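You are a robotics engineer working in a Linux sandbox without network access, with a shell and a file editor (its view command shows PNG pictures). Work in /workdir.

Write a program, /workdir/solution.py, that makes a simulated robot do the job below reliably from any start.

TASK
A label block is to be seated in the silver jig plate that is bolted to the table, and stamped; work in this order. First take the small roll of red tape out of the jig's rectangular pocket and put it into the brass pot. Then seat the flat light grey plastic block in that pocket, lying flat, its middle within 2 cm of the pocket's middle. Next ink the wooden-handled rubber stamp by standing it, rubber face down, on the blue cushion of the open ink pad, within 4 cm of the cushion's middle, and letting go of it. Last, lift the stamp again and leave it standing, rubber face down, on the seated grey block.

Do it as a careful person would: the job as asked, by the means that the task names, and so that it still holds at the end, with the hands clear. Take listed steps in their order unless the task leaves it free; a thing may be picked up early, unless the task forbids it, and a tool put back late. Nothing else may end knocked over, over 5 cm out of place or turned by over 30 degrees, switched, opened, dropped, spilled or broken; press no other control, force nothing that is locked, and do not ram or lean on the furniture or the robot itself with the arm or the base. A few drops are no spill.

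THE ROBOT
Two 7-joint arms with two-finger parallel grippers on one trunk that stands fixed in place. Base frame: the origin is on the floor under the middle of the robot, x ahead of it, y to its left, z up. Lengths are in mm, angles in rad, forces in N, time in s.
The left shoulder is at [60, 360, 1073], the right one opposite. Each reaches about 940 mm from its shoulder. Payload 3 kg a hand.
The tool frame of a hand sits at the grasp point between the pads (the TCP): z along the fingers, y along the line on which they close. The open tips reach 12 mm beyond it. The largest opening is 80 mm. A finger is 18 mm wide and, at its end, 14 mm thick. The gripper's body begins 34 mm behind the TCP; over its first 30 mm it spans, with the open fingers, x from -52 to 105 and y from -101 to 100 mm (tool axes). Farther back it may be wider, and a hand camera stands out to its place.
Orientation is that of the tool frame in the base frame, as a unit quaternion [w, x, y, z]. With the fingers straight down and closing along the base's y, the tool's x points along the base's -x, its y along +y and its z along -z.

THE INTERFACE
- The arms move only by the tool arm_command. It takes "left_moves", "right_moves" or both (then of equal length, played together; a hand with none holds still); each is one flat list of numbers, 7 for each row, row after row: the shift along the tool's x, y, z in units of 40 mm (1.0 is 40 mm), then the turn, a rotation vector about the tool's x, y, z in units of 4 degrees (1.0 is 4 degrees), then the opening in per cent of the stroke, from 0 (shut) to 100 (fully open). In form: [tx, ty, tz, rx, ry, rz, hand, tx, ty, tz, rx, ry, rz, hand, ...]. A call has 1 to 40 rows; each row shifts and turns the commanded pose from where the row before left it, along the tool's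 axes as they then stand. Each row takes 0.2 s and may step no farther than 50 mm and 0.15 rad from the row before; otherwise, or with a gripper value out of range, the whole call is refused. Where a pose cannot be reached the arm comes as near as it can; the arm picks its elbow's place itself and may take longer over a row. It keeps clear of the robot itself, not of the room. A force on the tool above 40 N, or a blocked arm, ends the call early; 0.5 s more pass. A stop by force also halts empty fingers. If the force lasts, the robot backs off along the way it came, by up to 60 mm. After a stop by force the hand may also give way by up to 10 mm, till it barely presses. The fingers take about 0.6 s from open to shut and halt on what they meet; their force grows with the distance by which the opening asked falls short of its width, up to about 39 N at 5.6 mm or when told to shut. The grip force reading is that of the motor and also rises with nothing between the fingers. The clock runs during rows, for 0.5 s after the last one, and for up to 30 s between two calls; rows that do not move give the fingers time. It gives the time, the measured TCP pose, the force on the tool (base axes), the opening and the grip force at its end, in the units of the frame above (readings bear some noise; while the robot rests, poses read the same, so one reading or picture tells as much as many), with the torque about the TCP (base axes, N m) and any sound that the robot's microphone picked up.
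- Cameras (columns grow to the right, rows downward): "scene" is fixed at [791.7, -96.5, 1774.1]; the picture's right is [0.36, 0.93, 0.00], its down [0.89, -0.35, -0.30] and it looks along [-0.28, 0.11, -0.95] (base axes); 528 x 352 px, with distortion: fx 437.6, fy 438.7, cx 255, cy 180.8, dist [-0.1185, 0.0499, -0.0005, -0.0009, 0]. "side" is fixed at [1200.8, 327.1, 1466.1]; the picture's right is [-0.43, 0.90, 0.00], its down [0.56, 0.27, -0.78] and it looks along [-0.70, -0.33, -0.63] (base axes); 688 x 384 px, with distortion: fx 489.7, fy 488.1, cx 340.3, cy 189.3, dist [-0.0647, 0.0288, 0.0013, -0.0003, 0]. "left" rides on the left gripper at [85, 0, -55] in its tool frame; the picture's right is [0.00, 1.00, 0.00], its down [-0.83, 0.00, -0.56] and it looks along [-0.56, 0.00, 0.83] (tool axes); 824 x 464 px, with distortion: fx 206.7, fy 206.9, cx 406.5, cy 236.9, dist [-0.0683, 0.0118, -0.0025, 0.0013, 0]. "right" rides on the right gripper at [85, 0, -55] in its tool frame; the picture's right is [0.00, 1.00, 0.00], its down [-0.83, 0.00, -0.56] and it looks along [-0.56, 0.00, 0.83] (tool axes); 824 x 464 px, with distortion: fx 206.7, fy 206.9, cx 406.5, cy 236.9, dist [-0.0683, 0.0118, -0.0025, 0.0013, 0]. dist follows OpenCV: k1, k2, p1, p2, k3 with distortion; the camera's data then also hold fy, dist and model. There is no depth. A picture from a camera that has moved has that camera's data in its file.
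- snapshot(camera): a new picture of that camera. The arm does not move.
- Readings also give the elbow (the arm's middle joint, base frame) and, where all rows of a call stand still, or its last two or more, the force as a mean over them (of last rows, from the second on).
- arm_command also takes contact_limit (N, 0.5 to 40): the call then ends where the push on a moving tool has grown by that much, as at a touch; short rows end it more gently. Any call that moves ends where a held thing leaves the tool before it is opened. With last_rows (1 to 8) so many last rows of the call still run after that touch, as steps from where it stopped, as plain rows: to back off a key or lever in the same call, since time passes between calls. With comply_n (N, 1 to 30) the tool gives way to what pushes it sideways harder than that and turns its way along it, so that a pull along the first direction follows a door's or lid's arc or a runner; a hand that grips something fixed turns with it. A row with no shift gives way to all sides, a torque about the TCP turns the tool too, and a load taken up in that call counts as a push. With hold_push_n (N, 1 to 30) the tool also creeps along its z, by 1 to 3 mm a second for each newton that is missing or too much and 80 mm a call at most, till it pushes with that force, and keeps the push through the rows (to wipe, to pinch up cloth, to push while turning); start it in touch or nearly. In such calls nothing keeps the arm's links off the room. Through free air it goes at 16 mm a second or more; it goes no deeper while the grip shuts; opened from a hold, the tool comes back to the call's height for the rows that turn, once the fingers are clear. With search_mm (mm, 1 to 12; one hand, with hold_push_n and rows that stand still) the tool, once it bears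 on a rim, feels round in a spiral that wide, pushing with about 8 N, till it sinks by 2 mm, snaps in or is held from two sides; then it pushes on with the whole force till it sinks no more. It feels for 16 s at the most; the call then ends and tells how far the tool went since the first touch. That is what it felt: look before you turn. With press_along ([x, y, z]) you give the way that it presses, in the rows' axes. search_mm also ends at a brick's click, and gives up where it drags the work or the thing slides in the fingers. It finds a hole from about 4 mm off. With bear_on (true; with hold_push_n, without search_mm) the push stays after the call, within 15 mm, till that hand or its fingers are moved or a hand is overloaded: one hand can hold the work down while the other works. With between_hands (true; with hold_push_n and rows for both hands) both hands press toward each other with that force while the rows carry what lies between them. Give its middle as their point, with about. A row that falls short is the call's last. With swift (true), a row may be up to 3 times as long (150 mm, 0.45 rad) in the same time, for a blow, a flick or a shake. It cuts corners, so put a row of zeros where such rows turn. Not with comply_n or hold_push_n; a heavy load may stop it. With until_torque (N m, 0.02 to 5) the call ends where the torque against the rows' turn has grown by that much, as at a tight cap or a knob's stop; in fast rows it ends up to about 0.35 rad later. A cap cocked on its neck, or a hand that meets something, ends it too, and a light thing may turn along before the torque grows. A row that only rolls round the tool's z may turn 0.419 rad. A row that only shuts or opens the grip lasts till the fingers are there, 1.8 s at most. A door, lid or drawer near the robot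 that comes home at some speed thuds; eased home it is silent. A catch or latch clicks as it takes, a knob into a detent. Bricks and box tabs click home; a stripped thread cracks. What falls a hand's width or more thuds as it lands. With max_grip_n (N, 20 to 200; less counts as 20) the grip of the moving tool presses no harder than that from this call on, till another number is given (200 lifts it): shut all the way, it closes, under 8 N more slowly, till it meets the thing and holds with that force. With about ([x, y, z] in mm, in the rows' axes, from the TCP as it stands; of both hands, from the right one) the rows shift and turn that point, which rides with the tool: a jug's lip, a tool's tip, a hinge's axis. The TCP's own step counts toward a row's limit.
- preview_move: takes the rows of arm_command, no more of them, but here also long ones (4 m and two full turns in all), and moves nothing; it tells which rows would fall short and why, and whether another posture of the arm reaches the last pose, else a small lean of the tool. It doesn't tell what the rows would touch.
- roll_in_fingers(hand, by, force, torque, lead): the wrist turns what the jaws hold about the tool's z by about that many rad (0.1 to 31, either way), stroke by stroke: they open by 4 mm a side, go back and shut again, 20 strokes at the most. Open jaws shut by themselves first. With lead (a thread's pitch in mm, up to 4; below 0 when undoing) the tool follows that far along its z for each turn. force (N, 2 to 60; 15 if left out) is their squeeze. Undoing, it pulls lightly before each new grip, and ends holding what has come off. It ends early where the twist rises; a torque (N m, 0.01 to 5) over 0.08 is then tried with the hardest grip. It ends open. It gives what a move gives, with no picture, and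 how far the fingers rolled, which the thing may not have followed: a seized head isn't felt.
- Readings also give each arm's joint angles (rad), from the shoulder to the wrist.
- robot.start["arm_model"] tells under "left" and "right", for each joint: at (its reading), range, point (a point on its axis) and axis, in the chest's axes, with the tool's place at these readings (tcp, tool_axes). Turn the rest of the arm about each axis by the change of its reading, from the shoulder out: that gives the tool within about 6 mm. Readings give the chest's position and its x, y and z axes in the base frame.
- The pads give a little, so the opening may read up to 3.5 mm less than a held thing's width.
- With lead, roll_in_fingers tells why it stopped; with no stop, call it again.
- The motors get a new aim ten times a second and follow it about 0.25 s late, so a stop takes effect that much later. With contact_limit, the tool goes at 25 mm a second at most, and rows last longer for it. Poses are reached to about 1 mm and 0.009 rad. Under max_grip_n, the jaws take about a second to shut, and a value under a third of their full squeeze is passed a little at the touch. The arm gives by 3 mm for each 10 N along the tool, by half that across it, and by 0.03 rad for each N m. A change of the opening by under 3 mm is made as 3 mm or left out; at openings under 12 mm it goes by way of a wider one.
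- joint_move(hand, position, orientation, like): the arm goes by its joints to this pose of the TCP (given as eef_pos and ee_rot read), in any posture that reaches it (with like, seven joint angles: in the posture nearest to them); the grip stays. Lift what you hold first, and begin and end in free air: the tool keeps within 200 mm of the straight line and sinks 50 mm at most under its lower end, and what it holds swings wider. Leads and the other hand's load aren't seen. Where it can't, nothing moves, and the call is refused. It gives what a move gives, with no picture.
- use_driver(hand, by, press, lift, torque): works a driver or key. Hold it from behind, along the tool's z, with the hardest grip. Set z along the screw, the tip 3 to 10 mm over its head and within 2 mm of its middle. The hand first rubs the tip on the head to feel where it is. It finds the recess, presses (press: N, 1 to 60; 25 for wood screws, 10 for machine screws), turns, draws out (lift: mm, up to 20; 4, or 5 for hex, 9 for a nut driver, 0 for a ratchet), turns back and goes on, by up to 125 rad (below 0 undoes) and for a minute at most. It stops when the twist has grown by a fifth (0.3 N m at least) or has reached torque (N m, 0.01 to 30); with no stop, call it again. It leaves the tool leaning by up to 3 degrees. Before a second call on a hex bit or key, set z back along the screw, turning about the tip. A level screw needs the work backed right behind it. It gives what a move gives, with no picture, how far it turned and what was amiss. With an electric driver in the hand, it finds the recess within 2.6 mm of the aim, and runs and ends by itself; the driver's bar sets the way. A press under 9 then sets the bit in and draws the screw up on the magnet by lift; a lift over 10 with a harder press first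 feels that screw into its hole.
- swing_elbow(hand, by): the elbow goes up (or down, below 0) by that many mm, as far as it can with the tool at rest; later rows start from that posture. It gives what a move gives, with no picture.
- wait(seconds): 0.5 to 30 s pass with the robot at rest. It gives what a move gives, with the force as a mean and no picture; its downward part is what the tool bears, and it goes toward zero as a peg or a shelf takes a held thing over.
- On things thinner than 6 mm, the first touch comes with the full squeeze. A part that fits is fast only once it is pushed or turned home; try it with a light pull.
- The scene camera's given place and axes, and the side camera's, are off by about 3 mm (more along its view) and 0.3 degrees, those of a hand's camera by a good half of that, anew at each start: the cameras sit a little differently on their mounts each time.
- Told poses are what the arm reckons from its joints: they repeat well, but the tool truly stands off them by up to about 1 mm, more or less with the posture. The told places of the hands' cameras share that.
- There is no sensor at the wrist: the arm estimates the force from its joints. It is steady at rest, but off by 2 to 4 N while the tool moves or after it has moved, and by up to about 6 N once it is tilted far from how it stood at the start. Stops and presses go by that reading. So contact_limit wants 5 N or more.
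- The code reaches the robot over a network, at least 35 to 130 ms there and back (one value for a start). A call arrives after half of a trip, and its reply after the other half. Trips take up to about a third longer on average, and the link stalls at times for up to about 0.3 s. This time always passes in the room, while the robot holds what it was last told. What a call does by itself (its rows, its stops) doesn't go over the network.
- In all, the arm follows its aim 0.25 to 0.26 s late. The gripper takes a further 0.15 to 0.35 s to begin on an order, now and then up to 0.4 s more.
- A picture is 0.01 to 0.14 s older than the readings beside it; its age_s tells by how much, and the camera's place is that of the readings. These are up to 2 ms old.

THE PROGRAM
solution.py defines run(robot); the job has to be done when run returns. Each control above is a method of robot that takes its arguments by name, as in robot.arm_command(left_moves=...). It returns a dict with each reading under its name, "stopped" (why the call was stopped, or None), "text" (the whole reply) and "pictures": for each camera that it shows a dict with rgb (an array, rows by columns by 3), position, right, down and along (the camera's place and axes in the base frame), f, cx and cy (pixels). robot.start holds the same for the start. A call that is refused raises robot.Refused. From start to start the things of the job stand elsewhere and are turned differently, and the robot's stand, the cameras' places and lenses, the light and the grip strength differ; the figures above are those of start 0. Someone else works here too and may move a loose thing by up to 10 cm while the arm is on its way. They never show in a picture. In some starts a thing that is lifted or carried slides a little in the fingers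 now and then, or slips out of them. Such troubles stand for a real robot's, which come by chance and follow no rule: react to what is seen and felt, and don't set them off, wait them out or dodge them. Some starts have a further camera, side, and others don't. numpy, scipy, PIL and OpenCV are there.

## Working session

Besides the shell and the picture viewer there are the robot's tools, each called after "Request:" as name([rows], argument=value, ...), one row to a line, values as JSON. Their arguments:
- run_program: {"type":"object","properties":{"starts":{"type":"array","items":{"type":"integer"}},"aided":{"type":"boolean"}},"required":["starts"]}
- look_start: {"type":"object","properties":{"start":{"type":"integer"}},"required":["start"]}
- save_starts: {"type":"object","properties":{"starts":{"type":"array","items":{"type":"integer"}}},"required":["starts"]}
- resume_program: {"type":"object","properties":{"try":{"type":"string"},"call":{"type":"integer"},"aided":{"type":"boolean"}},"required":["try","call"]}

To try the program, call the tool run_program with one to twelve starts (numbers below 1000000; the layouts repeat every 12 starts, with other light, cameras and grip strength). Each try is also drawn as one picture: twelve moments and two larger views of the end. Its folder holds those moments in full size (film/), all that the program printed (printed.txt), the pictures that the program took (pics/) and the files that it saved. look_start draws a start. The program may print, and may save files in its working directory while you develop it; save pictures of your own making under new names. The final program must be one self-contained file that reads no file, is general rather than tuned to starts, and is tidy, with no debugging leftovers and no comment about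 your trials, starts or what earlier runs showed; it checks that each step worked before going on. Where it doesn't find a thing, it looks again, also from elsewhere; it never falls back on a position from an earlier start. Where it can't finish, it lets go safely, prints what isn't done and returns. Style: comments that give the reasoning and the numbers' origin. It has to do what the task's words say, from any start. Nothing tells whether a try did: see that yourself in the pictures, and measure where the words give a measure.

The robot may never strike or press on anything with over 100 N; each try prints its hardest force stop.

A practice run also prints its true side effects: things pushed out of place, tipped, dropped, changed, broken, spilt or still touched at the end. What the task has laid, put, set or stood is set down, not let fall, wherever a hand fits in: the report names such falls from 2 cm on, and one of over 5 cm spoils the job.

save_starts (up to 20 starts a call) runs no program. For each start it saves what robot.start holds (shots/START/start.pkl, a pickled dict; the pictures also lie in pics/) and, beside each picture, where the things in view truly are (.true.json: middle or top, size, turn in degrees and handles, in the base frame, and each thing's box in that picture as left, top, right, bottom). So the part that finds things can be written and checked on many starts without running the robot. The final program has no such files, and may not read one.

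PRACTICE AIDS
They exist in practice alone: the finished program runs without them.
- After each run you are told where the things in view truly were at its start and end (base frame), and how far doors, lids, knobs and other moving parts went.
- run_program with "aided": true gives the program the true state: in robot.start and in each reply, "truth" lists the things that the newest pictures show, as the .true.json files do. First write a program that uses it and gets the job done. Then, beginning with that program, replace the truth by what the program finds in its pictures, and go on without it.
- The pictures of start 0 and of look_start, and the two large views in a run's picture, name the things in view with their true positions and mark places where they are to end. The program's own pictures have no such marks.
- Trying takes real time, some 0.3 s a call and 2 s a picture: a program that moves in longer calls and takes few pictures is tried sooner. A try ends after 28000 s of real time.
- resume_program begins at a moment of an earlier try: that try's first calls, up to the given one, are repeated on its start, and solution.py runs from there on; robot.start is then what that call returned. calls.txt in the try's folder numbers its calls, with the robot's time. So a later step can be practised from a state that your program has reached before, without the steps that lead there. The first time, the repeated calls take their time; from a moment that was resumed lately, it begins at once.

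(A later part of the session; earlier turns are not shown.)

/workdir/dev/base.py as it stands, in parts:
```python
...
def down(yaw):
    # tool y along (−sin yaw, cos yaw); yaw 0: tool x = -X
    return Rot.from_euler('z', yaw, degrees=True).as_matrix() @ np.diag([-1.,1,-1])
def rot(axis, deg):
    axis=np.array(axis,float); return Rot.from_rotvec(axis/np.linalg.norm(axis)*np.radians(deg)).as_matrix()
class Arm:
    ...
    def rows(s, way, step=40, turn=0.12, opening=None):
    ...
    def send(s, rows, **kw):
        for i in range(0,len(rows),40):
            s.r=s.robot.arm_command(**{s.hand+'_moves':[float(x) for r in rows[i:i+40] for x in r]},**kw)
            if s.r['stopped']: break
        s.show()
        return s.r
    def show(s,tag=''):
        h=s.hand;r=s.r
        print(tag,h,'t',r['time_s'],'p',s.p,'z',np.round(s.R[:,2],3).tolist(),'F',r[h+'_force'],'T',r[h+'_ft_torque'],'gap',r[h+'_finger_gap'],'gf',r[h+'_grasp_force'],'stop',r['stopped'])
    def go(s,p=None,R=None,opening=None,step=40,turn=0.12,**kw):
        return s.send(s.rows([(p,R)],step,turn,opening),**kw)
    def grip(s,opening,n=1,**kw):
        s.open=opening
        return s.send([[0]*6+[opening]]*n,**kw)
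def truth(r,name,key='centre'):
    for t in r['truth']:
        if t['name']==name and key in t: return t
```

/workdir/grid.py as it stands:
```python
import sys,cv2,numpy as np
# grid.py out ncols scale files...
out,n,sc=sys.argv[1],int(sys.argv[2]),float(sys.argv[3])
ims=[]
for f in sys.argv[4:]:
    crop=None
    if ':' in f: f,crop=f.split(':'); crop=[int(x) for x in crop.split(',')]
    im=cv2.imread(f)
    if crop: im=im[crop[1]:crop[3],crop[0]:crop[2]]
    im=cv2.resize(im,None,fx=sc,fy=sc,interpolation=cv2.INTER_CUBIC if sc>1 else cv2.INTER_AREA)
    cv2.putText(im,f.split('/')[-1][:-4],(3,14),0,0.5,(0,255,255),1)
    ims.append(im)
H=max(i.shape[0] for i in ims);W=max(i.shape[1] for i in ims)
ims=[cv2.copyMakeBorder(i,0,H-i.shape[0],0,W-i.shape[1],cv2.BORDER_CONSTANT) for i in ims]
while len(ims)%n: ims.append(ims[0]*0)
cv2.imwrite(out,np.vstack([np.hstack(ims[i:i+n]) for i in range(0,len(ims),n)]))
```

View /tmp/g.png

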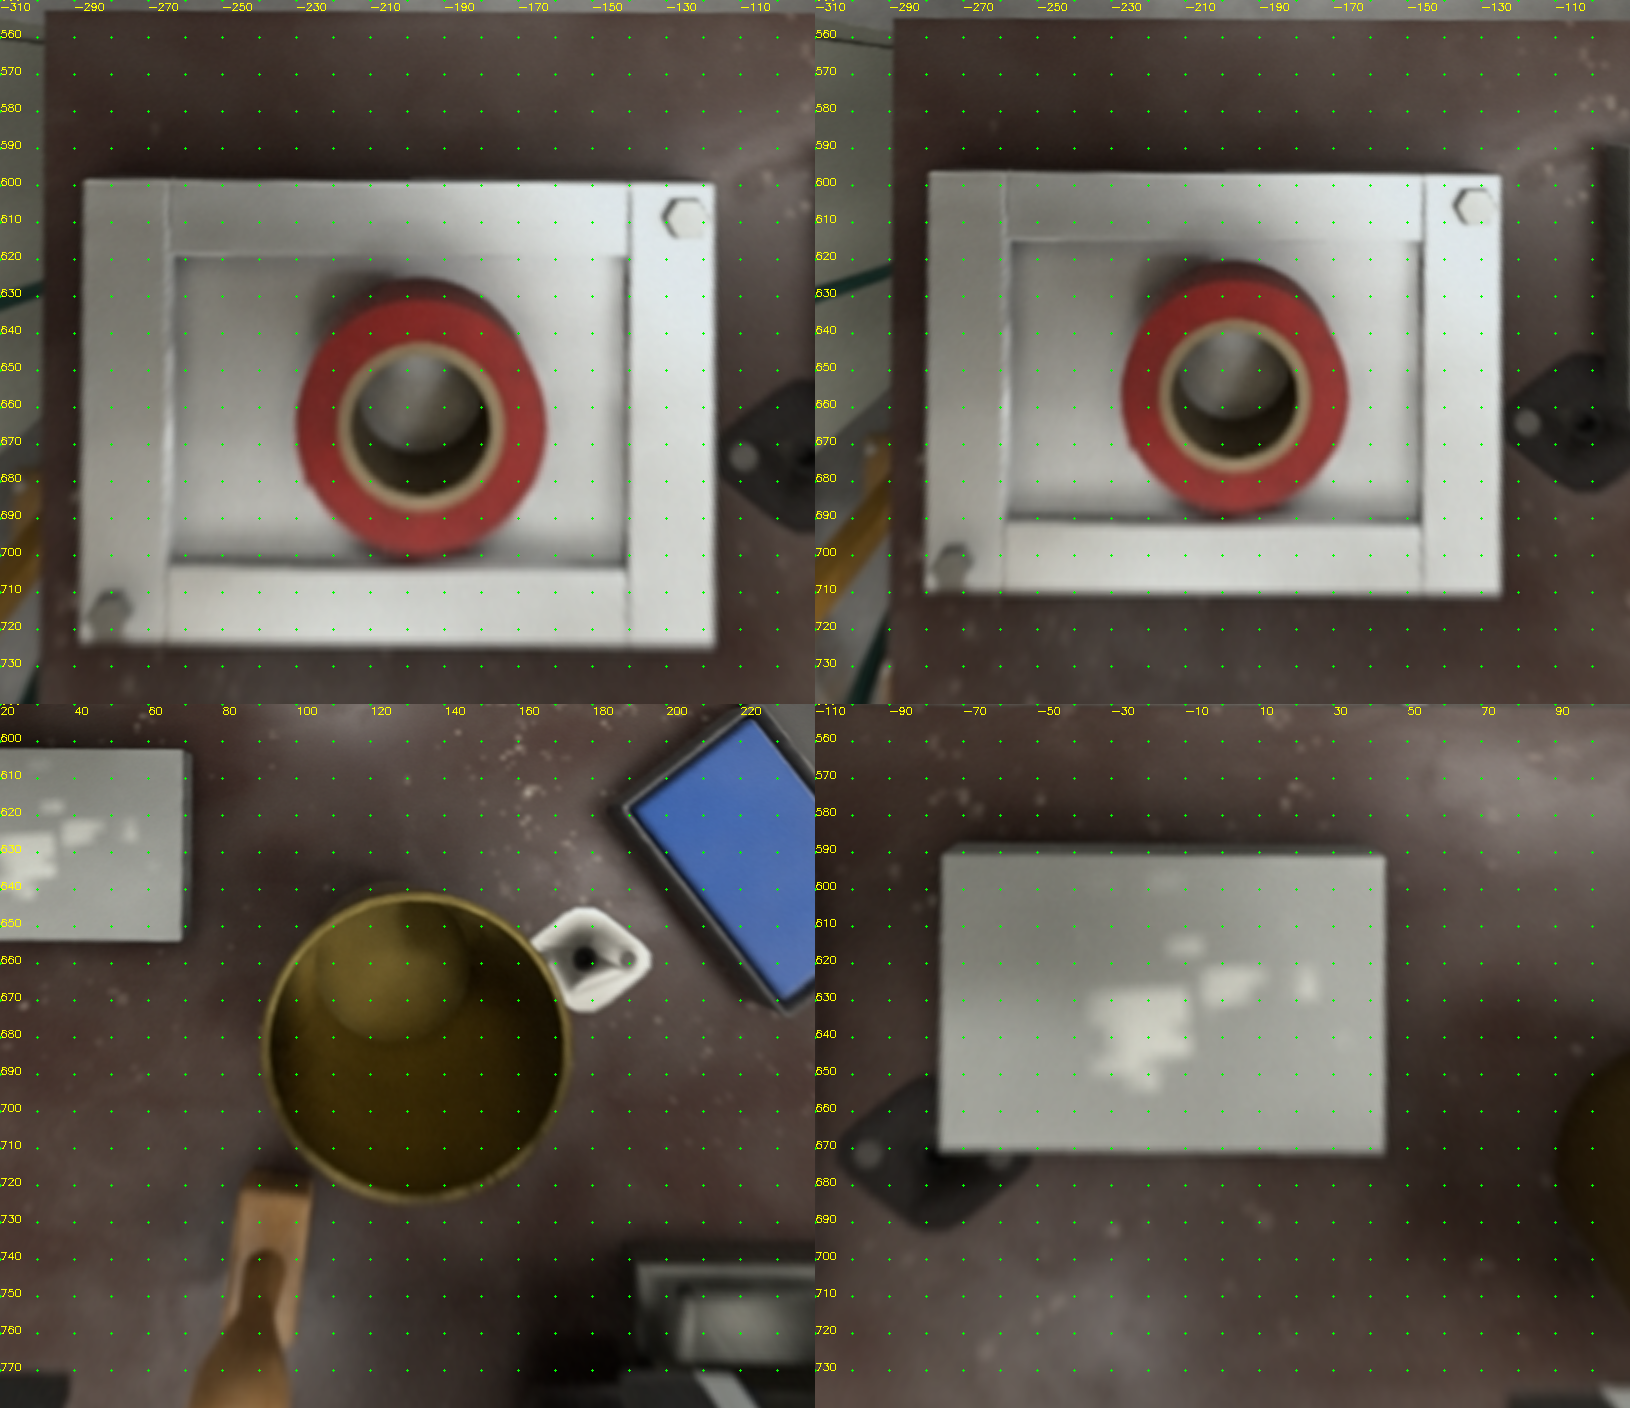

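```bash
cd /workdir; cat > dev/p2.py <<'E'
def run(robot):
    a=Arm(robot,'right')
    a.go([630,-14,900],down(-90))
    robot.snapshot(camera='right')
    for dx in [0,-1,1,2,-2]:
        a.go([630+dx,-14,812],down(-90))
        a.go([630+dx,-14,808],down(-90),step=2)
        print('dx',dx)
        a.go([630+dx,-14,794],down(-90),step=2,contact_limit=10)
        a.r=robot.wait(seconds=0.5); a.show('wait')
        r=robot.snapshot(camera='right'); print(truth(r,'plastic test coupon'))
        a.go([630+dx,-14,815],down(-90),step=5)
        r=robot.snapshot(camera='right'); print(truth(r,'plastic test coupon'))
E
cat dev/base.py dev/p2.py > solution.py
```

```text
(no output)
```

Request:
run_program(starts=[0], aided=true)

```text
start 0: the program ran to its end; ended at 35 s after 37 calls; force stops 0; side effects: none; picture: runs/003_start0/film.png
truly, at the start (base frame, mm): insulating tape middle [656.0, -194.0, 799.0], turned 28.0 degrees; brass oil pot middle [682.0, 135.0, 820.0], turned 138.0 degrees; plastic test coupon middle [630.0, -14.0, 786.0], turned -90.0 degrees; pocket of the coupon jig top [660.0, -200.0, 790.0], turned -90.0 degrees; rubber stamp middle [802.0, 83.0, 819.0], turned -7.0 degrees; ink pad top [635.0, 288.0, 794.0], turned 38.0 degrees; green start button middle [590.0, -585.0, 873.0], slid to -0.0 (shut 0.0, open 5.0); ink pad middle [612.0, 317.0, 788.0], turned 38.0 degrees; speed dial middle [720.0, -620.0, 874.0], turned to 90.0 degrees (shut 0.0, open 270.0); red stop button middle [590.0, -650.0, 873.0], slid to -0.0 (shut 0.0, open 5.0); spindle plug middle [680.0, -484.0, 700.0], turned 180.0 degrees
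truly, at the end (base frame, mm): insulating tape middle [656.0, -194.0, 799.0], turned 28.0 degrees; brass oil pot middle [682.0, 135.0, 820.0], turned 138.0 degrees; plastic test coupon middle [635.0, -13.0, 786.0], turned -90.0 degrees; pocket of the coupon jig top [660.0, -200.0, 790.0], turned -90.0 degrees; rubber stamp middle [802.0, 83.0, 819.0], turned -7.0 degrees; ink pad top [635.0, 288.0, 794.0], turned 38.0 degrees; ink pad middle [612.0, 317.0, 788.0], turned 38.0 degrees; spindle cord middle [791.0, -267.0, 607.0]
truly, parts that move: green start button slides from 0 (shut) to 5 (open) mm: -0 at the start, -0 to -0 on the way, -0 at the end; speed dial turns from 0 (shut) to 270 (open) degrees: 90 at the start, 90 to 90 on the way, 90 at the end; red stop button slides from 0 (shut) to 5 (open) mm: -0 at the start, -0 to -0 on the way, -0 at the end
[780.0, 792.0]}
 right t 22.7 p [630.3 -14.1 814.3] z [-0.001, -0.001, -1.0] F [0.5, 0.3, -1.9] T [0.09, -0.07, -0.18] gap 80.0 gf 0.1 stop None
{'name': 'plastic test coupon', 'centre': [633.0, -14.0, 786.0], 'size': [120.0, 80.0, 12.0], 'yaw': -90.0, 'tilt': 0, 'foot_top_z': [780.0, 792.0]}
 right t 23.5 p [632.3 -13.8 812. ] z [-0.001, -0.001, -1.0] F [0.2, -0.3, 0.8] T [0.07, -0.1, -0.06] gap 80.0 gf 0.1 stop None
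 right t 24.7 p [632.2 -13.9 808.9] z [0.001, 0.007, -1.0] F [-0.8, 0.2, 1.8] T [-0.14, -0.18, -0.09] gap 80.0 gf 0.1 stop None
dx 2
 right t 26.6 p [632.3 -13.6 804.1] z [0.006, -0.003, -1.0] F [-0.5, 1.7, 2.7] T [-0.08, -0.25, -0.04] gap 80.0 gf 0.0 stop stopped in row 7 (right hand): the force on the tool changed by as much as was asked; the commanded pose now lies on the row's line, as far along as the tool got
wait right t 27.7 p [632.3 -13.7 804.2] z [0.006, -0.003, -1.0] F [-0.5, 1.7, 1.4] T [-0.21, -0.08, -0.08] gap 80.0 gf 0.1 stop None
{'name': 'plastic test coupon', 'centre': [634.0, -14.0, 786.0], 'size': [120.0, 80.0, 12.0], 'yaw': -90.0, 'tilt': 0, 'foot_top_z': [780.0, 792.0]}
 right t 28.9 p [631.6 -14.6 814.2] z [-0.003, 0.0, -1.0] F [-0.2, -0.2, -0.9] T [0.02, 0.03, -0.24] gap 80.0 gf 0.0 stop None
{'name': 'plastic test coupon', 'centre': [634.0, -14.0, 786.0], 'size': [120.0, 80.0, 12.0], 'yaw': -90.0, 'tilt': 0, 'foot_top_z': [780.0, 792.0]}
 right t 29.8 p [628.1 -13.2 812. ] z [-0.001, 0.001, -1.0] F [0.6, -0.1, -0.2] T [0.23, 0.04, -0.01] gap 80.0 gf 0.1 stop None
 right t 31.0 p [628.  -14.2 809. ] z [-0.001, 0.001, -1.0] F [0.1, -0.9, 2.1] T [0.15, 0.01, 0.04] gap 80.0 gf 0.0 stop None
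dx -2
 right t 33.0 p [628.6 -14.  803.9] z [0.014, -0.003, -1.0] F [1.1, 1.0, 2.5] T [-0.1, -0.03, -0.12] gap 80.0 gf 0.0 stop stopped in row 7 (right hand): the force on the tool changed by as much as was asked; the commanded pose now lies on the row's line, as far along as the tool got
wait right t 34.0 p [628.8 -14.  804.1] z [0.007, 0.001, -1.0] F [1.3, 1.3, 2.6] T [-0.22, 0.11, -0.15] gap 80.0 gf 0.1 stop None
{'name': 'plastic test coupon', 'centre': [635.0, -13.0, 786.0], 'size': [120.0, 80.0, 12.0], 'yaw': -90.0, 'tilt': 0, 'foot_top_z': [780.0, 792.0]}
 right t 35.3 p [626.9 -14.2 813.8] z [-0.007, -0.004, -1.0] F [1.5, -0.3, -1.6] T [0.13, 0.14, -0.28] gap 80.0 gf 0.1 stop None
{'name': 'plastic test coupon', 'centre': [635.0, -13.0, 786.0], 'size': [120.0, 80.0, 12.0], 'yaw': -90.0, 'tilt': 0, 'foot_top_z': [780.0, 792.0]}
```

```bash
cd /workdir; cut -c1-190 $(ls -d runs/* | tail -1)/printed.txt
```

```text
 right t 3.5 p [630.6 -14.1 899. ] z [0.0, 0.0, -1.0] F [0.3, -0.4, -0.4] T [0.06, -0.25, -0.04] gap 80.0 gf 0.0 stop None
 right t 4.8 p [629.4 -13.9 812.6] z [-0.004, 0.001, -1.0] F [0.4, 0.1, 1.6] T [0.02, 0.0, -0.02] gap 80.0 gf 0.0 stop None
 right t 5.9 p [629.8 -13.9 807.4] z [0.006, -0.003, -1.0] F [1.5, -0.1, 2.2] T [0.04, 0.06, 0.11] gap 80.0 gf 0.1 stop None
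dx 0
 right t 7.8 p [630.3 -14.2 803.7] z [0.007, 0.001, -1.0] F [0.9, 0.0, 0.3] T [0.01, -0.03, -0.19] gap 80.0 gf 0.0 stop stopped in row 6 (right hand): the force on the tool changed by as muc
wait right t 8.8 p [630.3 -14.2 803.7] z [0.004, 0.001, -1.0] F [0.8, 0.0, 0.2] T [0.01, -0.03, -0.18] gap 80.0 gf 0.1 stop None
{'name': 'plastic test coupon', 'centre': [630.0, -14.0, 786.0], 'size': [120.0, 80.0, 12.0], 'yaw': -90.0, 'tilt': 0, 'foot_top_z': [780.0, 792.0]}
 right t 10.1 p [629.5 -13.7 814.6] z [-0.006, -0.003, -1.0] F [1.1, -0.6, -0.2] T [0.05, -0.08, -0.2] gap 80.0 gf 0.0 stop None
{'name': 'plastic test coupon', 'centre': [630.0, -14.0, 786.0], 'size': [120.0, 80.0, 12.0], 'yaw': -90.0, 'tilt': 0, 'foot_top_z': [780.0, 792.0]}
 right t 11.1 p [629.7 -14.1 812.5] z [0.003, -0.0, -1.0] F [0.5, 0.8, -0.1] T [-0.18, -0.1, -0.05] gap 80.0 gf 0.0 stop None
 right t 12.3 p [628.9 -13.8 808. ] z [0.003, -0.0, -1.0] F [-0.6, 0.9, 2.4] T [-0.16, -0.09, 0.0] gap 80.0 gf 0.0 stop None
dx -1
 right t 14.3 p [629.1 -14.2 804.1] z [0.007, 0.007, -1.0] F [0.3, 0.4, 1.4] T [-0.04, -0.17, -0.11] gap 80.0 gf 0.0 stop stopped in row 7 (right hand): the force on the tool changed by as m
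wait right t 15.4 p [629.2 -14.  804.3] z [-0.001, 0.001, -1.0] F [-0.5, 0.6, 2.9] T [-0.06, -0.34, -0.09] gap 80.0 gf 0.3 stop None
{'name': 'plastic test coupon', 'centre': [632.0, -14.0, 786.0], 'size': [120.0, 80.0, 12.0], 'yaw': -90.0, 'tilt': 0, 'foot_top_z': [780.0, 792.0]}
 right t 16.6 p [628.8 -14.  814.4] z [-0.004, 0.001, -1.0] F [0.8, 1.3, -1.3] T [-0.21, -0.1, -0.28] gap 80.0 gf 0.0 stop None
{'name': 'plastic test coupon', 'centre': [632.0, -14.0, 786.0], 'size': [120.0, 80.0, 12.0], 'yaw': -90.0, 'tilt': 0, 'foot_top_z': [780.0, 792.0]}
 right t 17.5 p [630.6 -14.1 811.6] z [0.004, -0.001, -1.0] F [0.3, -0.1, 1.6] T [-0.09, -0.17, 0.04] gap 80.0 gf 0.1 stop None
 right t 18.4 p [631.4 -13.8 808. ] z [-0.003, 0.003, -1.0] F [0.4, 0.3, 1.6] T [-0.15, -0.09, 0.13] gap 80.0 gf 0.0 stop None
dx 1
 right t 20.4 p [631.6 -13.5 804.3] z [0.008, 0.003, -1.0] F [0.4, 0.6, 0.9] T [-0.04, 0.01, 0.05] gap 80.0 gf 0.2 stop stopped in row 7 (right hand): the force on the tool changed by as muc
wait right t 21.4 p [631.7 -14.3 804.6] z [-0.001, -0.001, -1.0] F [1.3, 1.9, 0.2] T [-0.12, 0.04, 0.02] gap 80.0 gf 0.0 stop None
{'name': 'plastic test coupon', 'centre': [633.0, -14.0, 786.0], 'size': [120.0, 80.0, 12.0], 'yaw': -90.0, 'tilt': 0, 'foot_top_z': [780.0, 792.0]}
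 right t 22.7 p [630.3 -14.1 814.3] z [-0.001, -0.001, -1.0] F [0.5, 0.3, -1.9] T [0.09, -0.07, -0.18] gap 80.0 gf 0.1 stop None
{'name': 'plastic test coupon', 'centre': [633.0, -14.0, 786.0], 'size': [120.0, 80.0, 12.0], 'yaw': -90.0, 'tilt': 0, 'foot_top_z': [780.0, 792.0]}
 right t 23.5 p [632.3 -13.8 812. ] z [-0.001, -0.001, -1.0] F [0.2, -0.3, 0.8] T [0.07, -0.1, -0.06] gap 80.0 gf 0.1 stop None
 right t 24.7 p [632.2 -13.9 808.9] z [0.001, 0.007, -1.0] F [-0.8, 0.2, 1.8] T [-0.14, -0.18, -0.09] gap 80.0 gf 0.1 stop None
dx 2
 right t 26.6 p [632.3 -13.6 804.1] z [0.006, -0.003, -1.0] F [-0.5, 1.7, 2.7] T [-0.08, -0.25, -0.04] gap 80.0 gf 0.0 stop stopped in row 7 (right hand): the force on the tool changed by as
wait right t 27.7 p [632.3 -13.7 804.2] z [0.006, -0.003, -1.0] F [-0.5, 1.7, 1.4] T [-0.21, -0.08, -0.08] gap 80.0 gf 0.1 stop None
{'name': 'plastic test coupon', 'centre': [634.0, -14.0, 786.0], 'size': [120.0, 80.0, 12.0], 'yaw': -90.0, 'tilt': 0, 'foot_top_z': [780.0, 792.0]}
 right t 28.9 p [631.6 -14.6 814.2] z [-0.003, 0.0, -1.0] F [-0.2, -0.2, -0.9] T [0.02, 0.03, -0.24] gap 80.0 gf 0.0 stop None
{'name': 'plastic test coupon', 'centre': [634.0, -14.0, 786.0], 'size': [120.0, 80.0, 12.0], 'yaw': -90.0, 'tilt': 0, 'foot_top_z': [780.0, 792.0]}
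 right t 29.8 p [628.1 -13.2 812. ] z [-0.001, 0.001, -1.0] F [0.6, -0.1, -0.2] T [0.23, 0.04, -0.01] gap 80.0 gf 0.1 stop None
 right t 31.0 p [628.  -14.2 809. ] z [-0.001, 0.001, -1.0] F [0.1, -0.9, 2.1] T [0.15, 0.01, 0.04] gap 80.0 gf 0.0 stop None
dx -2
 right t 33.0 p [628.6 -14.  803.9] z [0.014, -0.003, -1.0] F [1.1, 1.0, 2.5] T [-0.1, -0.03, -0.12] gap 80.0 gf 0.0 stop stopped in row 7 (right hand): the force on the tool changed by as m
wait right t 34.0 p [628.8 -14.  804.1] z [0.007, 0.001, -1.0] F [1.3, 1.3, 2.6] T [-0.22, 0.11, -0.15] gap 80.0 gf 0.1 stop None
{'name': 'plastic test coupon', 'centre': [635.0, -13.0, 786.0], 'size': [120.0, 80.0, 12.0], 'yaw': -90.0, 'tilt': 0, 'foot_top_z': [780.0, 792.0]}
 right t 35.3 p [626.9 -14.2 813.8] z [-0.007, -0.004, -1.0] F [1.5, -0.3, -1.6] T [0.13, 0.14, -0.28] gap 80.0 gf 0.1 stop None
{'name': 'plastic test coupon', 'centre': [635.0, -13.0, 786.0], 'size': [120.0, 80.0, 12.0], 'yaw': -90.0, 'tilt': 0, 'foot_top_z': [780.0, 792.0]}
```

```bash
cd /workdir; cat >> dev/base.py <<'E'
def tr(robot,name,cam='scene'):
    r=robot.snapshot(camera=cam); t=truth(r,name)
    print('   TRUTH',name,None if t is None else (t['centre'],t['yaw'],t['tilt'],t['foot_top_z'])); return t
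E
cat > dev/p3.py <<'E'
def run(robot):
    a=Arm(robot,'right')
    T='insulating tape'; B='plastic test coupon'
    pv=robot.preview_move(right_moves=[float(x) for r in a.rows([([900,0,900],down(0))],step=200) for x in r]); print(pv)
    a.go([656,-194,850],down(0),opening=0)
    a.go([656,-194,826],down(0),step=10)
    a.go([656,-194,809],down(0),step=3,contact_limit=8)
    tr(robot,T,'right')
    a.grip(15)
    a.grip(15,2)
    a.go([656,-194,850],down(0),step=10)
    tr(robot,T,'right')
    a.go([656,-194,812],down(0),step=10)
    a.grip(0)
    a.go([656,-194,850],down(0),step=10)
    t=tr(robot,T,'right')
    # outer grip, pitched
    c=np.array(t['centre'])
    R=rot([0,1,0],35)@down(0)
    a.go(c+[0,0,60],R,opening=100)
    a.go(c+[0,0,8],R,step=10,contact_limit=8)
    a.grip(0,max_grip_n=20)
    tr(robot,T,'right')
    a.go(c+[0,0,60],R,step=20)
    tr(robot,T,'right')
    R2=rot([0,1,0],-55)@down(0)
    a.go([760,-150,860],R2)
    tr(robot,T,'right'); robot.snapshot(camera='side')
    a.go([760,-150,800],R2,step=5,contact_limit=6)
    tr(robot,T,'right'); robot.snapshot(camera='side')
    a.grip(100)
    a.go(a.p+[0,0,80],R2,step=10)
    tr(robot,T,'right'); robot.snapshot(camera='side')
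    robot.wait(seconds=5)
    tr(robot,T,'right')
    a.go([650,-100,950],down(0))
    # drag
    a.go([648,-24,830],down(0),opening=75)
    a.go([648,-24,798],down(0),step=3,contact_limit=6)
    tr(robot,B,'right')
    a.send(a.rows([(a.p+[-58,0,0],None)],step=5),hold_push_n=6)
    tr(robot,B,'right')
    a.go(a.p+[0,0,60],step=10)
    tr(robot,B,'right'); robot.snapshot(camera='side')
E
cat dev/base.py dev/p3.py > solution.py
```

```text
(no output)
```

Request:
run_program(starts=[0], aided=true)

```text
start 0: the program ran to its end; ended at 52 s after 40 calls; force stops 0; side effects: none; picture: runs/004_start0/film.png
truly, at the start (base frame, mm): insulating tape middle [656.0, -194.0, 799.0], turned 28.0 degrees; brass oil pot middle [682.0, 135.0, 820.0], turned 138.0 degrees; plastic test coupon middle [630.0, -14.0, 786.0], turned -90.0 degrees; pocket of the coupon jig top [660.0, -200.0, 790.0], turned -90.0 degrees; rubber stamp middle [802.0, 83.0, 819.0], turned -7.0 degrees; ink pad top [635.0, 288.0, 794.0], turned 38.0 degrees; green start button middle [590.0, -585.0, 873.0], slid to -0.0 (shut 0.0, open 5.0); ink pad middle [612.0, 317.0, 788.0], turned 38.0 degrees; speed dial middle [720.0, -620.0, 874.0], turned to 90.0 degrees (shut 0.0, open 270.0); red stop button middle [590.0, -650.0, 873.0], slid to -0.0 (shut 0.0, open 5.0); spindle plug middle [680.0, -484.0, 700.0], turned 180.0 degrees
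truly, at the end (base frame, mm): insulating tape middle [767.0, -150.0, 811.0], turned 90.0 degrees; brass oil pot middle [682.0, 135.0, 820.0], turned 138.0 degrees; plastic test coupon middle [577.0, -13.0, 786.0], turned -89.0 degrees; pocket of the coupon jig top [660.0, -200.0, 790.0], turned -90.0 degrees; rubber stamp middle [802.0, 83.0, 819.0], turned -7.0 degrees; ink pad top [635.0, 288.0, 794.0], turned 38.0 degrees; ink pad middle [612.0, 317.0, 788.0], turned 38.0 degrees; spindle cord middle [791.0, -267.0, 607.0]
truly, parts that move: green start button slides from 0 (shut) to 5 (open) mm: -0 at the start, -0 to -0 on the way, -0 at the end; speed dial turns from 0 (shut) to 270 (open) degrees: 90 at the start, 90 to 90 on the way, 90 at the end; red stop button slides from 0 (shut) to 5 (open) mm: -0 at the start, -0 to -0 on the way, -0 at the end
.817] F [2.1, -0.3, 2.3] T [0.08, -0.13, 0.15] gap 79.8 gf 0.1 stop None
 right t 23.5 p [ 657.6 -195.5  806.4] z [-0.576, -0.003, -0.817] F [1.1, -0.5, 2.0] T [0.08, -0.22, 0.06] gap 61.4 gf 18.2 stop None
   TRUTH insulating tape ([657.0, -195.0, 800.0], 34.0, 0, [790.0, 809.0])
 right t 24.8 p [ 656.5 -195.3  858.4] z [-0.571, 0.004, -0.821] F [-0.1, -1.1, -1.0] T [0.03, -0.2, -0.08] gap 61.4 gf 18.4 stop None
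   TRUTH insulating tape ([656.0, -195.0, 852.0], 34.0, 1, [842.0, 862.0])
 right t 28.4 p [ 759.9 -149.1  860.8] z [0.814, 0.005, -0.581] F [-0.2, 0.3, 2.3] T [0.18, 0.37, -0.4] gap 61.4 gf 18.2 stop None
   TRUTH insulating tape ([767.0, -149.0, 860.0], 90.0, 90, [817.0, 903.0])
 right t 30.4 p [ 760.7 -150.4  840.5] z [0.816, 0.0, -0.578] F [0.1, -0.4, 2.8] T [0.28, 0.45, -0.43] gap 61.4 gf 18.4 stop stopped in row 6 (right hand): the force on the tool changed by as much as was asked; the commanded pose now lies on the row's line, as far along as the tool got
   TRUTH insulating tape ([767.0, -150.0, 839.0], 90.0, 90, [796.0, 882.0])
 right t 32.5 p [ 760.1 -150.2  839.9] z [0.816, 0.001, -0.578] F [-0.3, 1.4, 2.5] T [0.13, 0.24, -0.47] gap 80.0 gf 0.0 stop None
 right t 34.7 p [ 760.3 -150.5  919.8] z [0.818, 0.0, -0.575] F [-0.2, 0.2, -1.0] T [0.19, 0.07, -0.45] gap 80.0 gf 0.0 stop None
   TRUTH insulating tape ([767.0, -150.0, 811.0], 90.0, 90, [768.0, 854.0])
   TRUTH insulating tape ([767.0, -150.0, 811.0], 90.0, 90, [768.0, 854.0])
 right t 42.8 p [649.7 -99.2 950. ] z [0.006, 0.004, -1.0] F [0.8, -1.4, -0.3] T [0.17, -0.1, -0.09] gap 80.0 gf 0.1 stop None
 right t 44.2 p [648.4 -24.6 830.3] z [-0.004, 0.0, -1.0] F [-0.3, -1.6, 1.6] T [0.1, -0.16, 0.07] gap 59.5 gf 0.1 stop None
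 right t 47.0 p [648.7 -23.6 804.6] z [0.004, -0.002, -1.0] F [1.3, 0.2, 2.1] T [0.09, 0.09, 0.01] gap 59.5 gf 0.0 stop stopped in row 11 (right hand): the force on the tool changed by as much as was asked; the commanded pose now lies on the row's line, as far along as the tool got
   TRUTH plastic test coupon ([630.0, -14.0, 786.0], -90.0, 0, [780.0, 792.0])
 right t 50.1 p [591.6 -22.7 804.5] z [0.008, -0.0, -1.0] F [5.4, -1.1, 5.7] T [0.29, 0.25, -0.17] gap 59.5 gf 0.0 stop None
   TRUTH plastic test coupon ([577.0, -13.0, 786.0], -89.0, 0, [780.0, 792.0])
 right t 52.0 p [590.5 -23.8 861.7] z [0.004, -0.004, -1.0] F [0.9, 1.5, -0.8] T [-0.11, 0.01, -0.23] gap 59.5 gf 0.1 stop None
   TRUTH plastic test coupon ([577.0, -13.0, 786.0], -89.0, 0, [780.0, 792.0])
```

```bash
cd /workdir; D=$(ls -d runs/* | tail -1); head -1 $D/printed.txt | cut -c1-1200; tail -n +2 $D/printed.txt | cut -c1-200; ls $D/pics/*.png | xargs -n1 basename | tr '\n' ' '
```

```text
{'stopped': None, 'text': 'right hand would fall short: row 3 (row 3: the arm is stretched; short by 127.0 mm and 0.0 rad; no clear posture reaches the last pose from here)', 'right hand would fall short': 'row 3 (row 3: the arm is stretched; short by 127.0 mm and 0.0 rad; no clear posture reaches the last pose from here)', 'truth': [{'name': 'insulating tape', 'centre': [656.0, -194.0, 799.0], 'size': [62.0, 62.0, 19.0], 'yaw': 28.0, 'tilt': 0, 'foot_top_z': [790.0, 809.0]}, {'name': 'brass oil pot', 'centre': [682.0, 135.0, 820.0], 'size': [84.0, 82.0, 80.0], 'yaw': 138.0, 'tilt': 0, 'foot_top_z': [780.0, 860.0]}, {'name': 'plastic test coupon', 'centre': [630.0, -14.0, 786.0], 'size': [120.0, 80.0, 12.0], 'yaw': -90.0, 'tilt': 0, 'foot_top_z': [780.0, 792.0]}, {'name': 'pocket of the coupon jig', 'top': [660.0, -200.0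, 790.0], 'size': [124.0, 84.0], 'yaw': -90.0}, {'name': 'rubber stamp', 'centre': [802.0, 83.0, 819.0], 'size': [62.0, 32.0, 78.0], 'yaw': -7.0, 'tilt': 0, 'foot_top_z': [780.0, 858.0], 'handles': [[802.0, 83.0, 841.0]]}, {'name': 'ink pad', 'top': [635.0, 288.0, 794.0], 'size': [96.0, 58.0], 'yaw': 38.0}, {'name': 'green start button', 'centre': [590.0, -585.0, 87
 right t 2.1 p [ 656.6 -193.9  850. ] z [-0.004, -0.002, -1.0] F [0.7, 0.7, 1.5] T [-0.1, -0.06, -0.1] gap 0.0 gf 30.1 stop None
 right t 3.2 p [ 655.7 -194.1  825.6] z [0.008, 0.004, -1.0] F [-0.8, -0.8, 1.8] T [0.03, -0.15, 0.07] gap 0.0 gf 29.6 stop None
 right t 5.0 p [ 655.7 -194.3  809. ] z [0.0, 0.0, -1.0] F [0.6, -0.6, 2.7] T [0.07, 0.03, 0.1] gap 0.0 gf 30.6 stop None
   TRUTH insulating tape ([656.0, -194.0, 799.0], 28.0, 0, [790.0, 809.0])
 right t 10.7 p [ 655.7 -194.4  808.9] z [0.0, 0.0, -1.0] F [0.6, -0.6, 2.5] T [0.06, 0.02, 0.1] gap 5.6 gf 0.0 stop None
 right t 11.6 p [ 655.7 -194.4  808.9] z [0.0, 0.0, -1.0] F [0.6, -0.7, 2.4] T [0.06, 0.03, 0.1] gap 5.6 gf 0.0 stop None
 right t 13.2 p [ 656.4 -193.5  849.6] z [-0.004, -0.008, -1.0] F [-0.6, -1.0, -1.3] T [0.13, -0.27, -0.17] gap 5.6 gf 0.0 stop None
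   TRUTH insulating tape ([657.0, -193.0, 841.0], 28.0, 0, [831.0, 850.0])
 right t 14.7 p [ 655.9 -193.3  812.1] z [0.0, 0.0, -1.0] F [0.1, 1.2, 0.4] T [-0.06, -0.15, -0.01] gap 5.6 gf 0.1 stop None
 right t 15.8 p [ 655.9 -193.4  812. ] z [0.002, 0.006, -1.0] F [0.4, 1.1, 1.3] T [-0.1, -0.1, -0.12] gap 0.0 gf 25.8 stop None
 right t 17.2 p [ 655.4 -194.1  850.2] z [0.0, -0.002, -1.0] F [0.1, 0.2, 0.6] T [-0.06, -0.13, -0.06] gap 0.0 gf 25.4 stop None
   TRUTH insulating tape ([657.0, -195.0, 799.0], 34.0, 0, [790.0, 809.0])
 right t 19.1 p [ 657.1 -195.   859.4] z [-0.572, 0.003, -0.82] F [0.6, 0.1, 1.0] T [-0.06, -0.18, -0.02] gap 79.8 gf 0.3 stop None
 right t 21.7 p [ 657.6 -195.4  806.5] z [-0.576, -0.005, -0.817] F [2.1, -0.3, 2.3] T [0.08, -0.13, 0.15] gap 79.8 gf 0.1 stop None
 right t 23.5 p [ 657.6 -195.5  806.4] z [-0.576, -0.003, -0.817] F [1.1, -0.5, 2.0] T [0.08, -0.22, 0.06] gap 61.4 gf 18.2 stop None
   TRUTH insulating tape ([657.0, -195.0, 800.0], 34.0, 0, [790.0, 809.0])
 right t 24.8 p [ 656.5 -195.3  858.4] z [-0.571, 0.004, -0.821] F [-0.1, -1.1, -1.0] T [0.03, -0.2, -0.08] gap 61.4 gf 18.4 stop None
   TRUTH insulating tape ([656.0, -195.0, 852.0], 34.0, 1, [842.0, 862.0])
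 right t 28.4 p [ 759.9 -149.1  860.8] z [0.814, 0.005, -0.581] F [-0.2, 0.3, 2.3] T [0.18, 0.37, -0.4] gap 61.4 gf 18.2 stop None
   TRUTH insulating tape ([767.0, -149.0, 860.0], 90.0, 90, [817.0, 903.0])
 right t 30.4 p [ 760.7 -150.4  840.5] z [0.816, 0.0, -0.578] F [0.1, -0.4, 2.8] T [0.28, 0.45, -0.43] gap 61.4 gf 18.4 stop stopped in row 6 (right hand): the force on the tool changed by as much as 
   TRUTH insulating tape ([767.0, -150.0, 839.0], 90.0, 90, [796.0, 882.0])
 right t 32.5 p [ 760.1 -150.2  839.9] z [0.816, 0.001, -0.578] F [-0.3, 1.4, 2.5] T [0.13, 0.24, -0.47] gap 80.0 gf 0.0 stop None
 right t 34.7 p [ 760.3 -150.5  919.8] z [0.818, 0.0, -0.575] F [-0.2, 0.2, -1.0] T [0.19, 0.07, -0.45] gap 80.0 gf 0.0 stop None
   TRUTH insulating tape ([767.0, -150.0, 811.0], 90.0, 90, [768.0, 854.0])
   TRUTH insulating tape ([767.0, -150.0, 811.0], 90.0, 90, [768.0, 854.0])
 right t 42.8 p [649.7 -99.2 950. ] z [0.006, 0.004, -1.0] F [0.8, -1.4, -0.3] T [0.17, -0.1, -0.09] gap 80.0 gf 0.1 stop None
 right t 44.2 p [648.4 -24.6 830.3] z [-0.004, 0.0, -1.0] F [-0.3, -1.6, 1.6] T [0.1, -0.16, 0.07] gap 59.5 gf 0.1 stop None
 right t 47.0 p [648.7 -23.6 804.6] z [0.004, -0.002, -1.0] F [1.3, 0.2, 2.1] T [0.09, 0.09, 0.01] gap 59.5 gf 0.0 stop stopped in row 11 (right hand): the force on the tool changed by as much as was 
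   TRUTH plastic test coupon ([630.0, -14.0, 786.0], -90.0, 0, [780.0, 792.0])
 right t 50.1 p [591.6 -22.7 804.5] z [0.008, -0.0, -1.0] F [5.4, -1.1, 5.7] T [0.29, 0.25, -0.17] gap 59.5 gf 0.0 stop None
   TRUTH plastic test coupon ([577.0, -13.0, 786.0], -89.0, 0, [780.0, 792.0])
 right t 52.0 p [590.5 -23.8 861.7] z [0.004, -0.004, -1.0] F [0.9, 1.5, -0.8] T [-0.11, 0.01, -0.23] gap 59.5 gf 0.1 stop None
   TRUTH plastic test coupon ([577.0, -13.0, 786.0], -89.0, 0, [780.0, 792.0])
000_left.png 000_right.png 000_scene.png 000_side.png 006_right.png 011_right.png 016_right.png 021_right.png 023_right.png 026_right.png 027_side.png 029_right.png 030_side.png 034_right.png 035_side.png 038_right.png 043_right.png 045_right.png 047_right.png 048_side.png 
```

```bash
cd /workdir; P=runs/004_start0/pics; python3 grid.py /tmp/g.png 3 2.4 $P/030_side.png:80,130,300,330 $P/035_side.png:80,130,300,330 $P/048_side.png:150,130,370,330 ; python3 grid.py /tmp/h.png 2 2.2 shots/0/pics/000_right.png:220,270,600,400 shots/1/pics/000_right.png:220,270,600,400 shots/0/pics/000_left.png:220,270,600,400 shots/7/pics/000_left.png:220,270,600,400 $P/006_right.png:220,200,600,400 $P/021_right.png:220,200,600,400; python3 -c "
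import cv2,numpy as np
a=cv2.imread('/tmp/g.png');b=cv2.imread('/tmp/h.png');W=max(a.shape[1],b.shape[1])
f=lambda i:cv2.copyMakeBorder(i,0,0,0,W-i.shape[1],0)
cv2.imwrite('/tmp/g.png',np.vstack([f(a),f(b)[:286],f(b)[440:726],f(b)[880:]]))"
```

```text
(no output)
```

View /tmp/g.png

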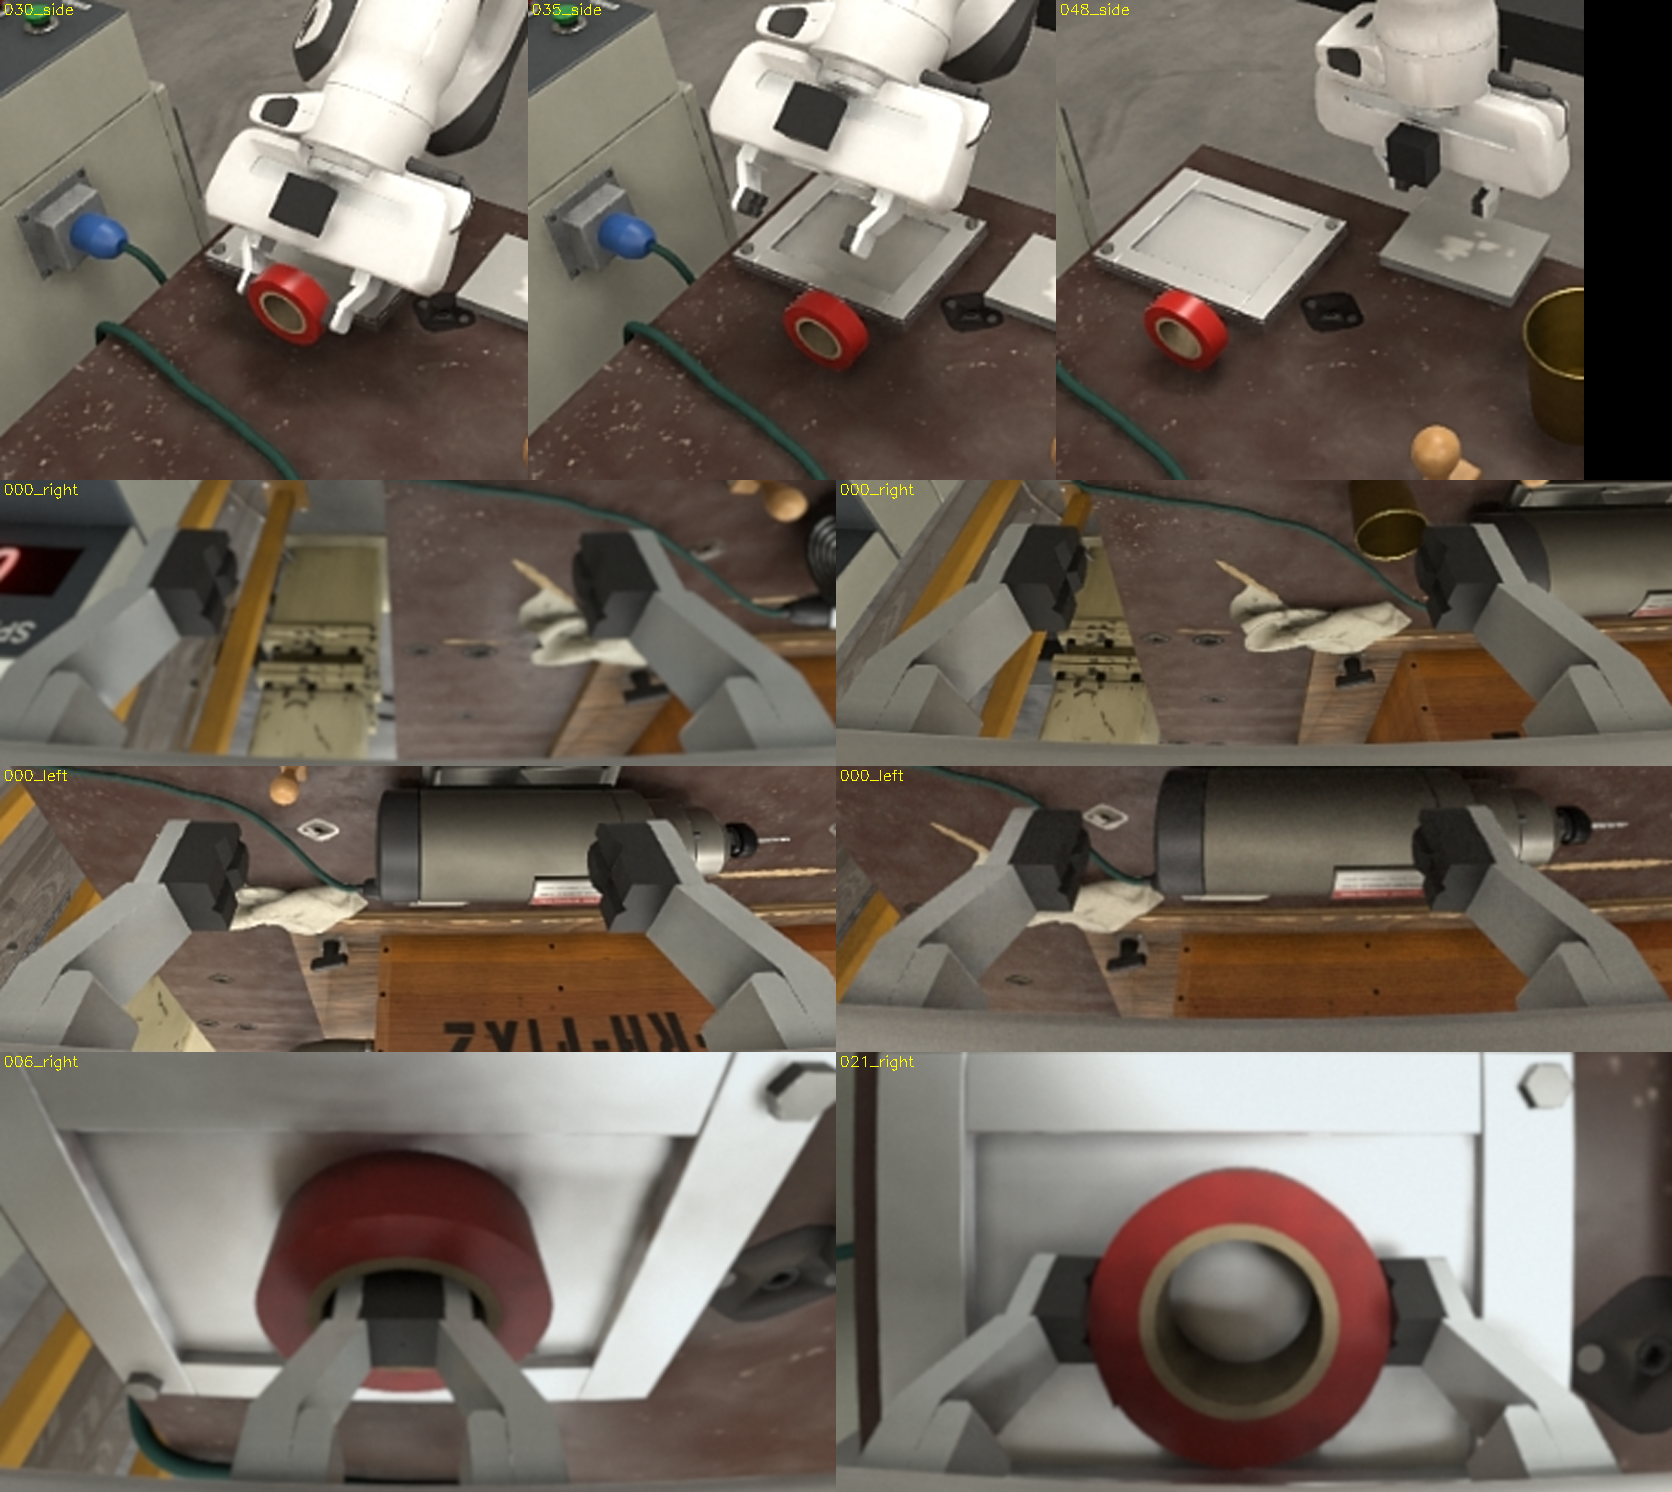

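```bash
cd /workdir; cat > dev/p4.py <<'E'
def run(robot):
    a=Arm(robot,'right')
    B='plastic test coupon'
    t=tr(robot,B); c=np.array(t['centre'])
    def frame(th):
        R=rot([0,1,0],-(90-th))@down(-90); return R,R[:,2],R[:,1]
    for th in (0,10,20,30):
        R,z,n=frame(th)
        pv=robot.preview_move(right_moves=[float(x) for r in a.rows([([500,-13,900],down(-90)),([480,-13,830],R),([540,-13,786],R)],step=500,turn=3) for x in r]); print(th,pv['text'])
    th=25; L=17; w=36
    R,z,n=frame(th)
    C=np.array([c[0]-40,c[1],780.])
    T0=C+(L-12)*z+(w/2-4)*n
    a.go([500,-13,900],down(-90),opening=w/0.8)
    a.go(T0-40*z+[0,0,30],R)
    a.go(T0-30*z,R,step=15)
    tr(robot,B,'right')
    a.go(T0,R,step=8,contact_limit=8)
    tr(robot,B,'right'); robot.snapshot(camera='left')
    far=C+[80,0,0]
    T1=far-80*z+(L-12)*z+6*n
    a.go(T1,R,step=5,contact_limit=8)
    tr(robot,B,'right')
    a.grip(0,max_grip_n=200)
    tr(robot,B,'right')
    a.go(T1+[20,0,30],R,step=10)
    tr(robot,B,'right'); robot.snapshot(camera='side')
    th=45
    R,z,n=frame(th)
    far=np.array([660+36,-200,790.])
    T2=far-80*z+(L-12)*z+6*n
    a.go([T1[0]+20,T1[1],T2[2]+25],R,step=10)
    a.go(T2+[0,0,25],R,step=25)
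    tr(robot,B,'right'); robot.snapshot(camera='side')
    a.go(T2+[0,0,1],R,step=5,contact_limit=6)
    tr(robot,B,'right')
    a.grip(60)
    tr(robot,B,'right')
    # lower: the lower finger's inner tip edge follows the underside
    w=48
    way=[]
    for ph,s in [(30,66),(20,70),(13,74),(11,78)]:
        u=np.array([-np.cos(np.radians(ph)),0,np.sin(np.radians(ph))])
        tip=far+s*u
        a.go(tip-12*z+w/2*n,R,step=5,contact_limit=6)
        tr(robot,B,'right')
    a.go(a.p+[-18,0,0],R,step=4)
    tr(robot,B,'right'); robot.snapshot(camera='side')
    a.go(a.p+[-10,0,60],R,step=20)
    a.go([660,-200,900],down(0),opening=100)
    tr(robot,B,'right'); robot.snapshot(camera='side')
E
cat dev/base.py dev/p4.py > solution.py; tail -3 runs/004_start0/calls.txt
```

```text
38 52.0 s arm_command
39 52.0 s snapshot
40 52.1 s snapshot
```

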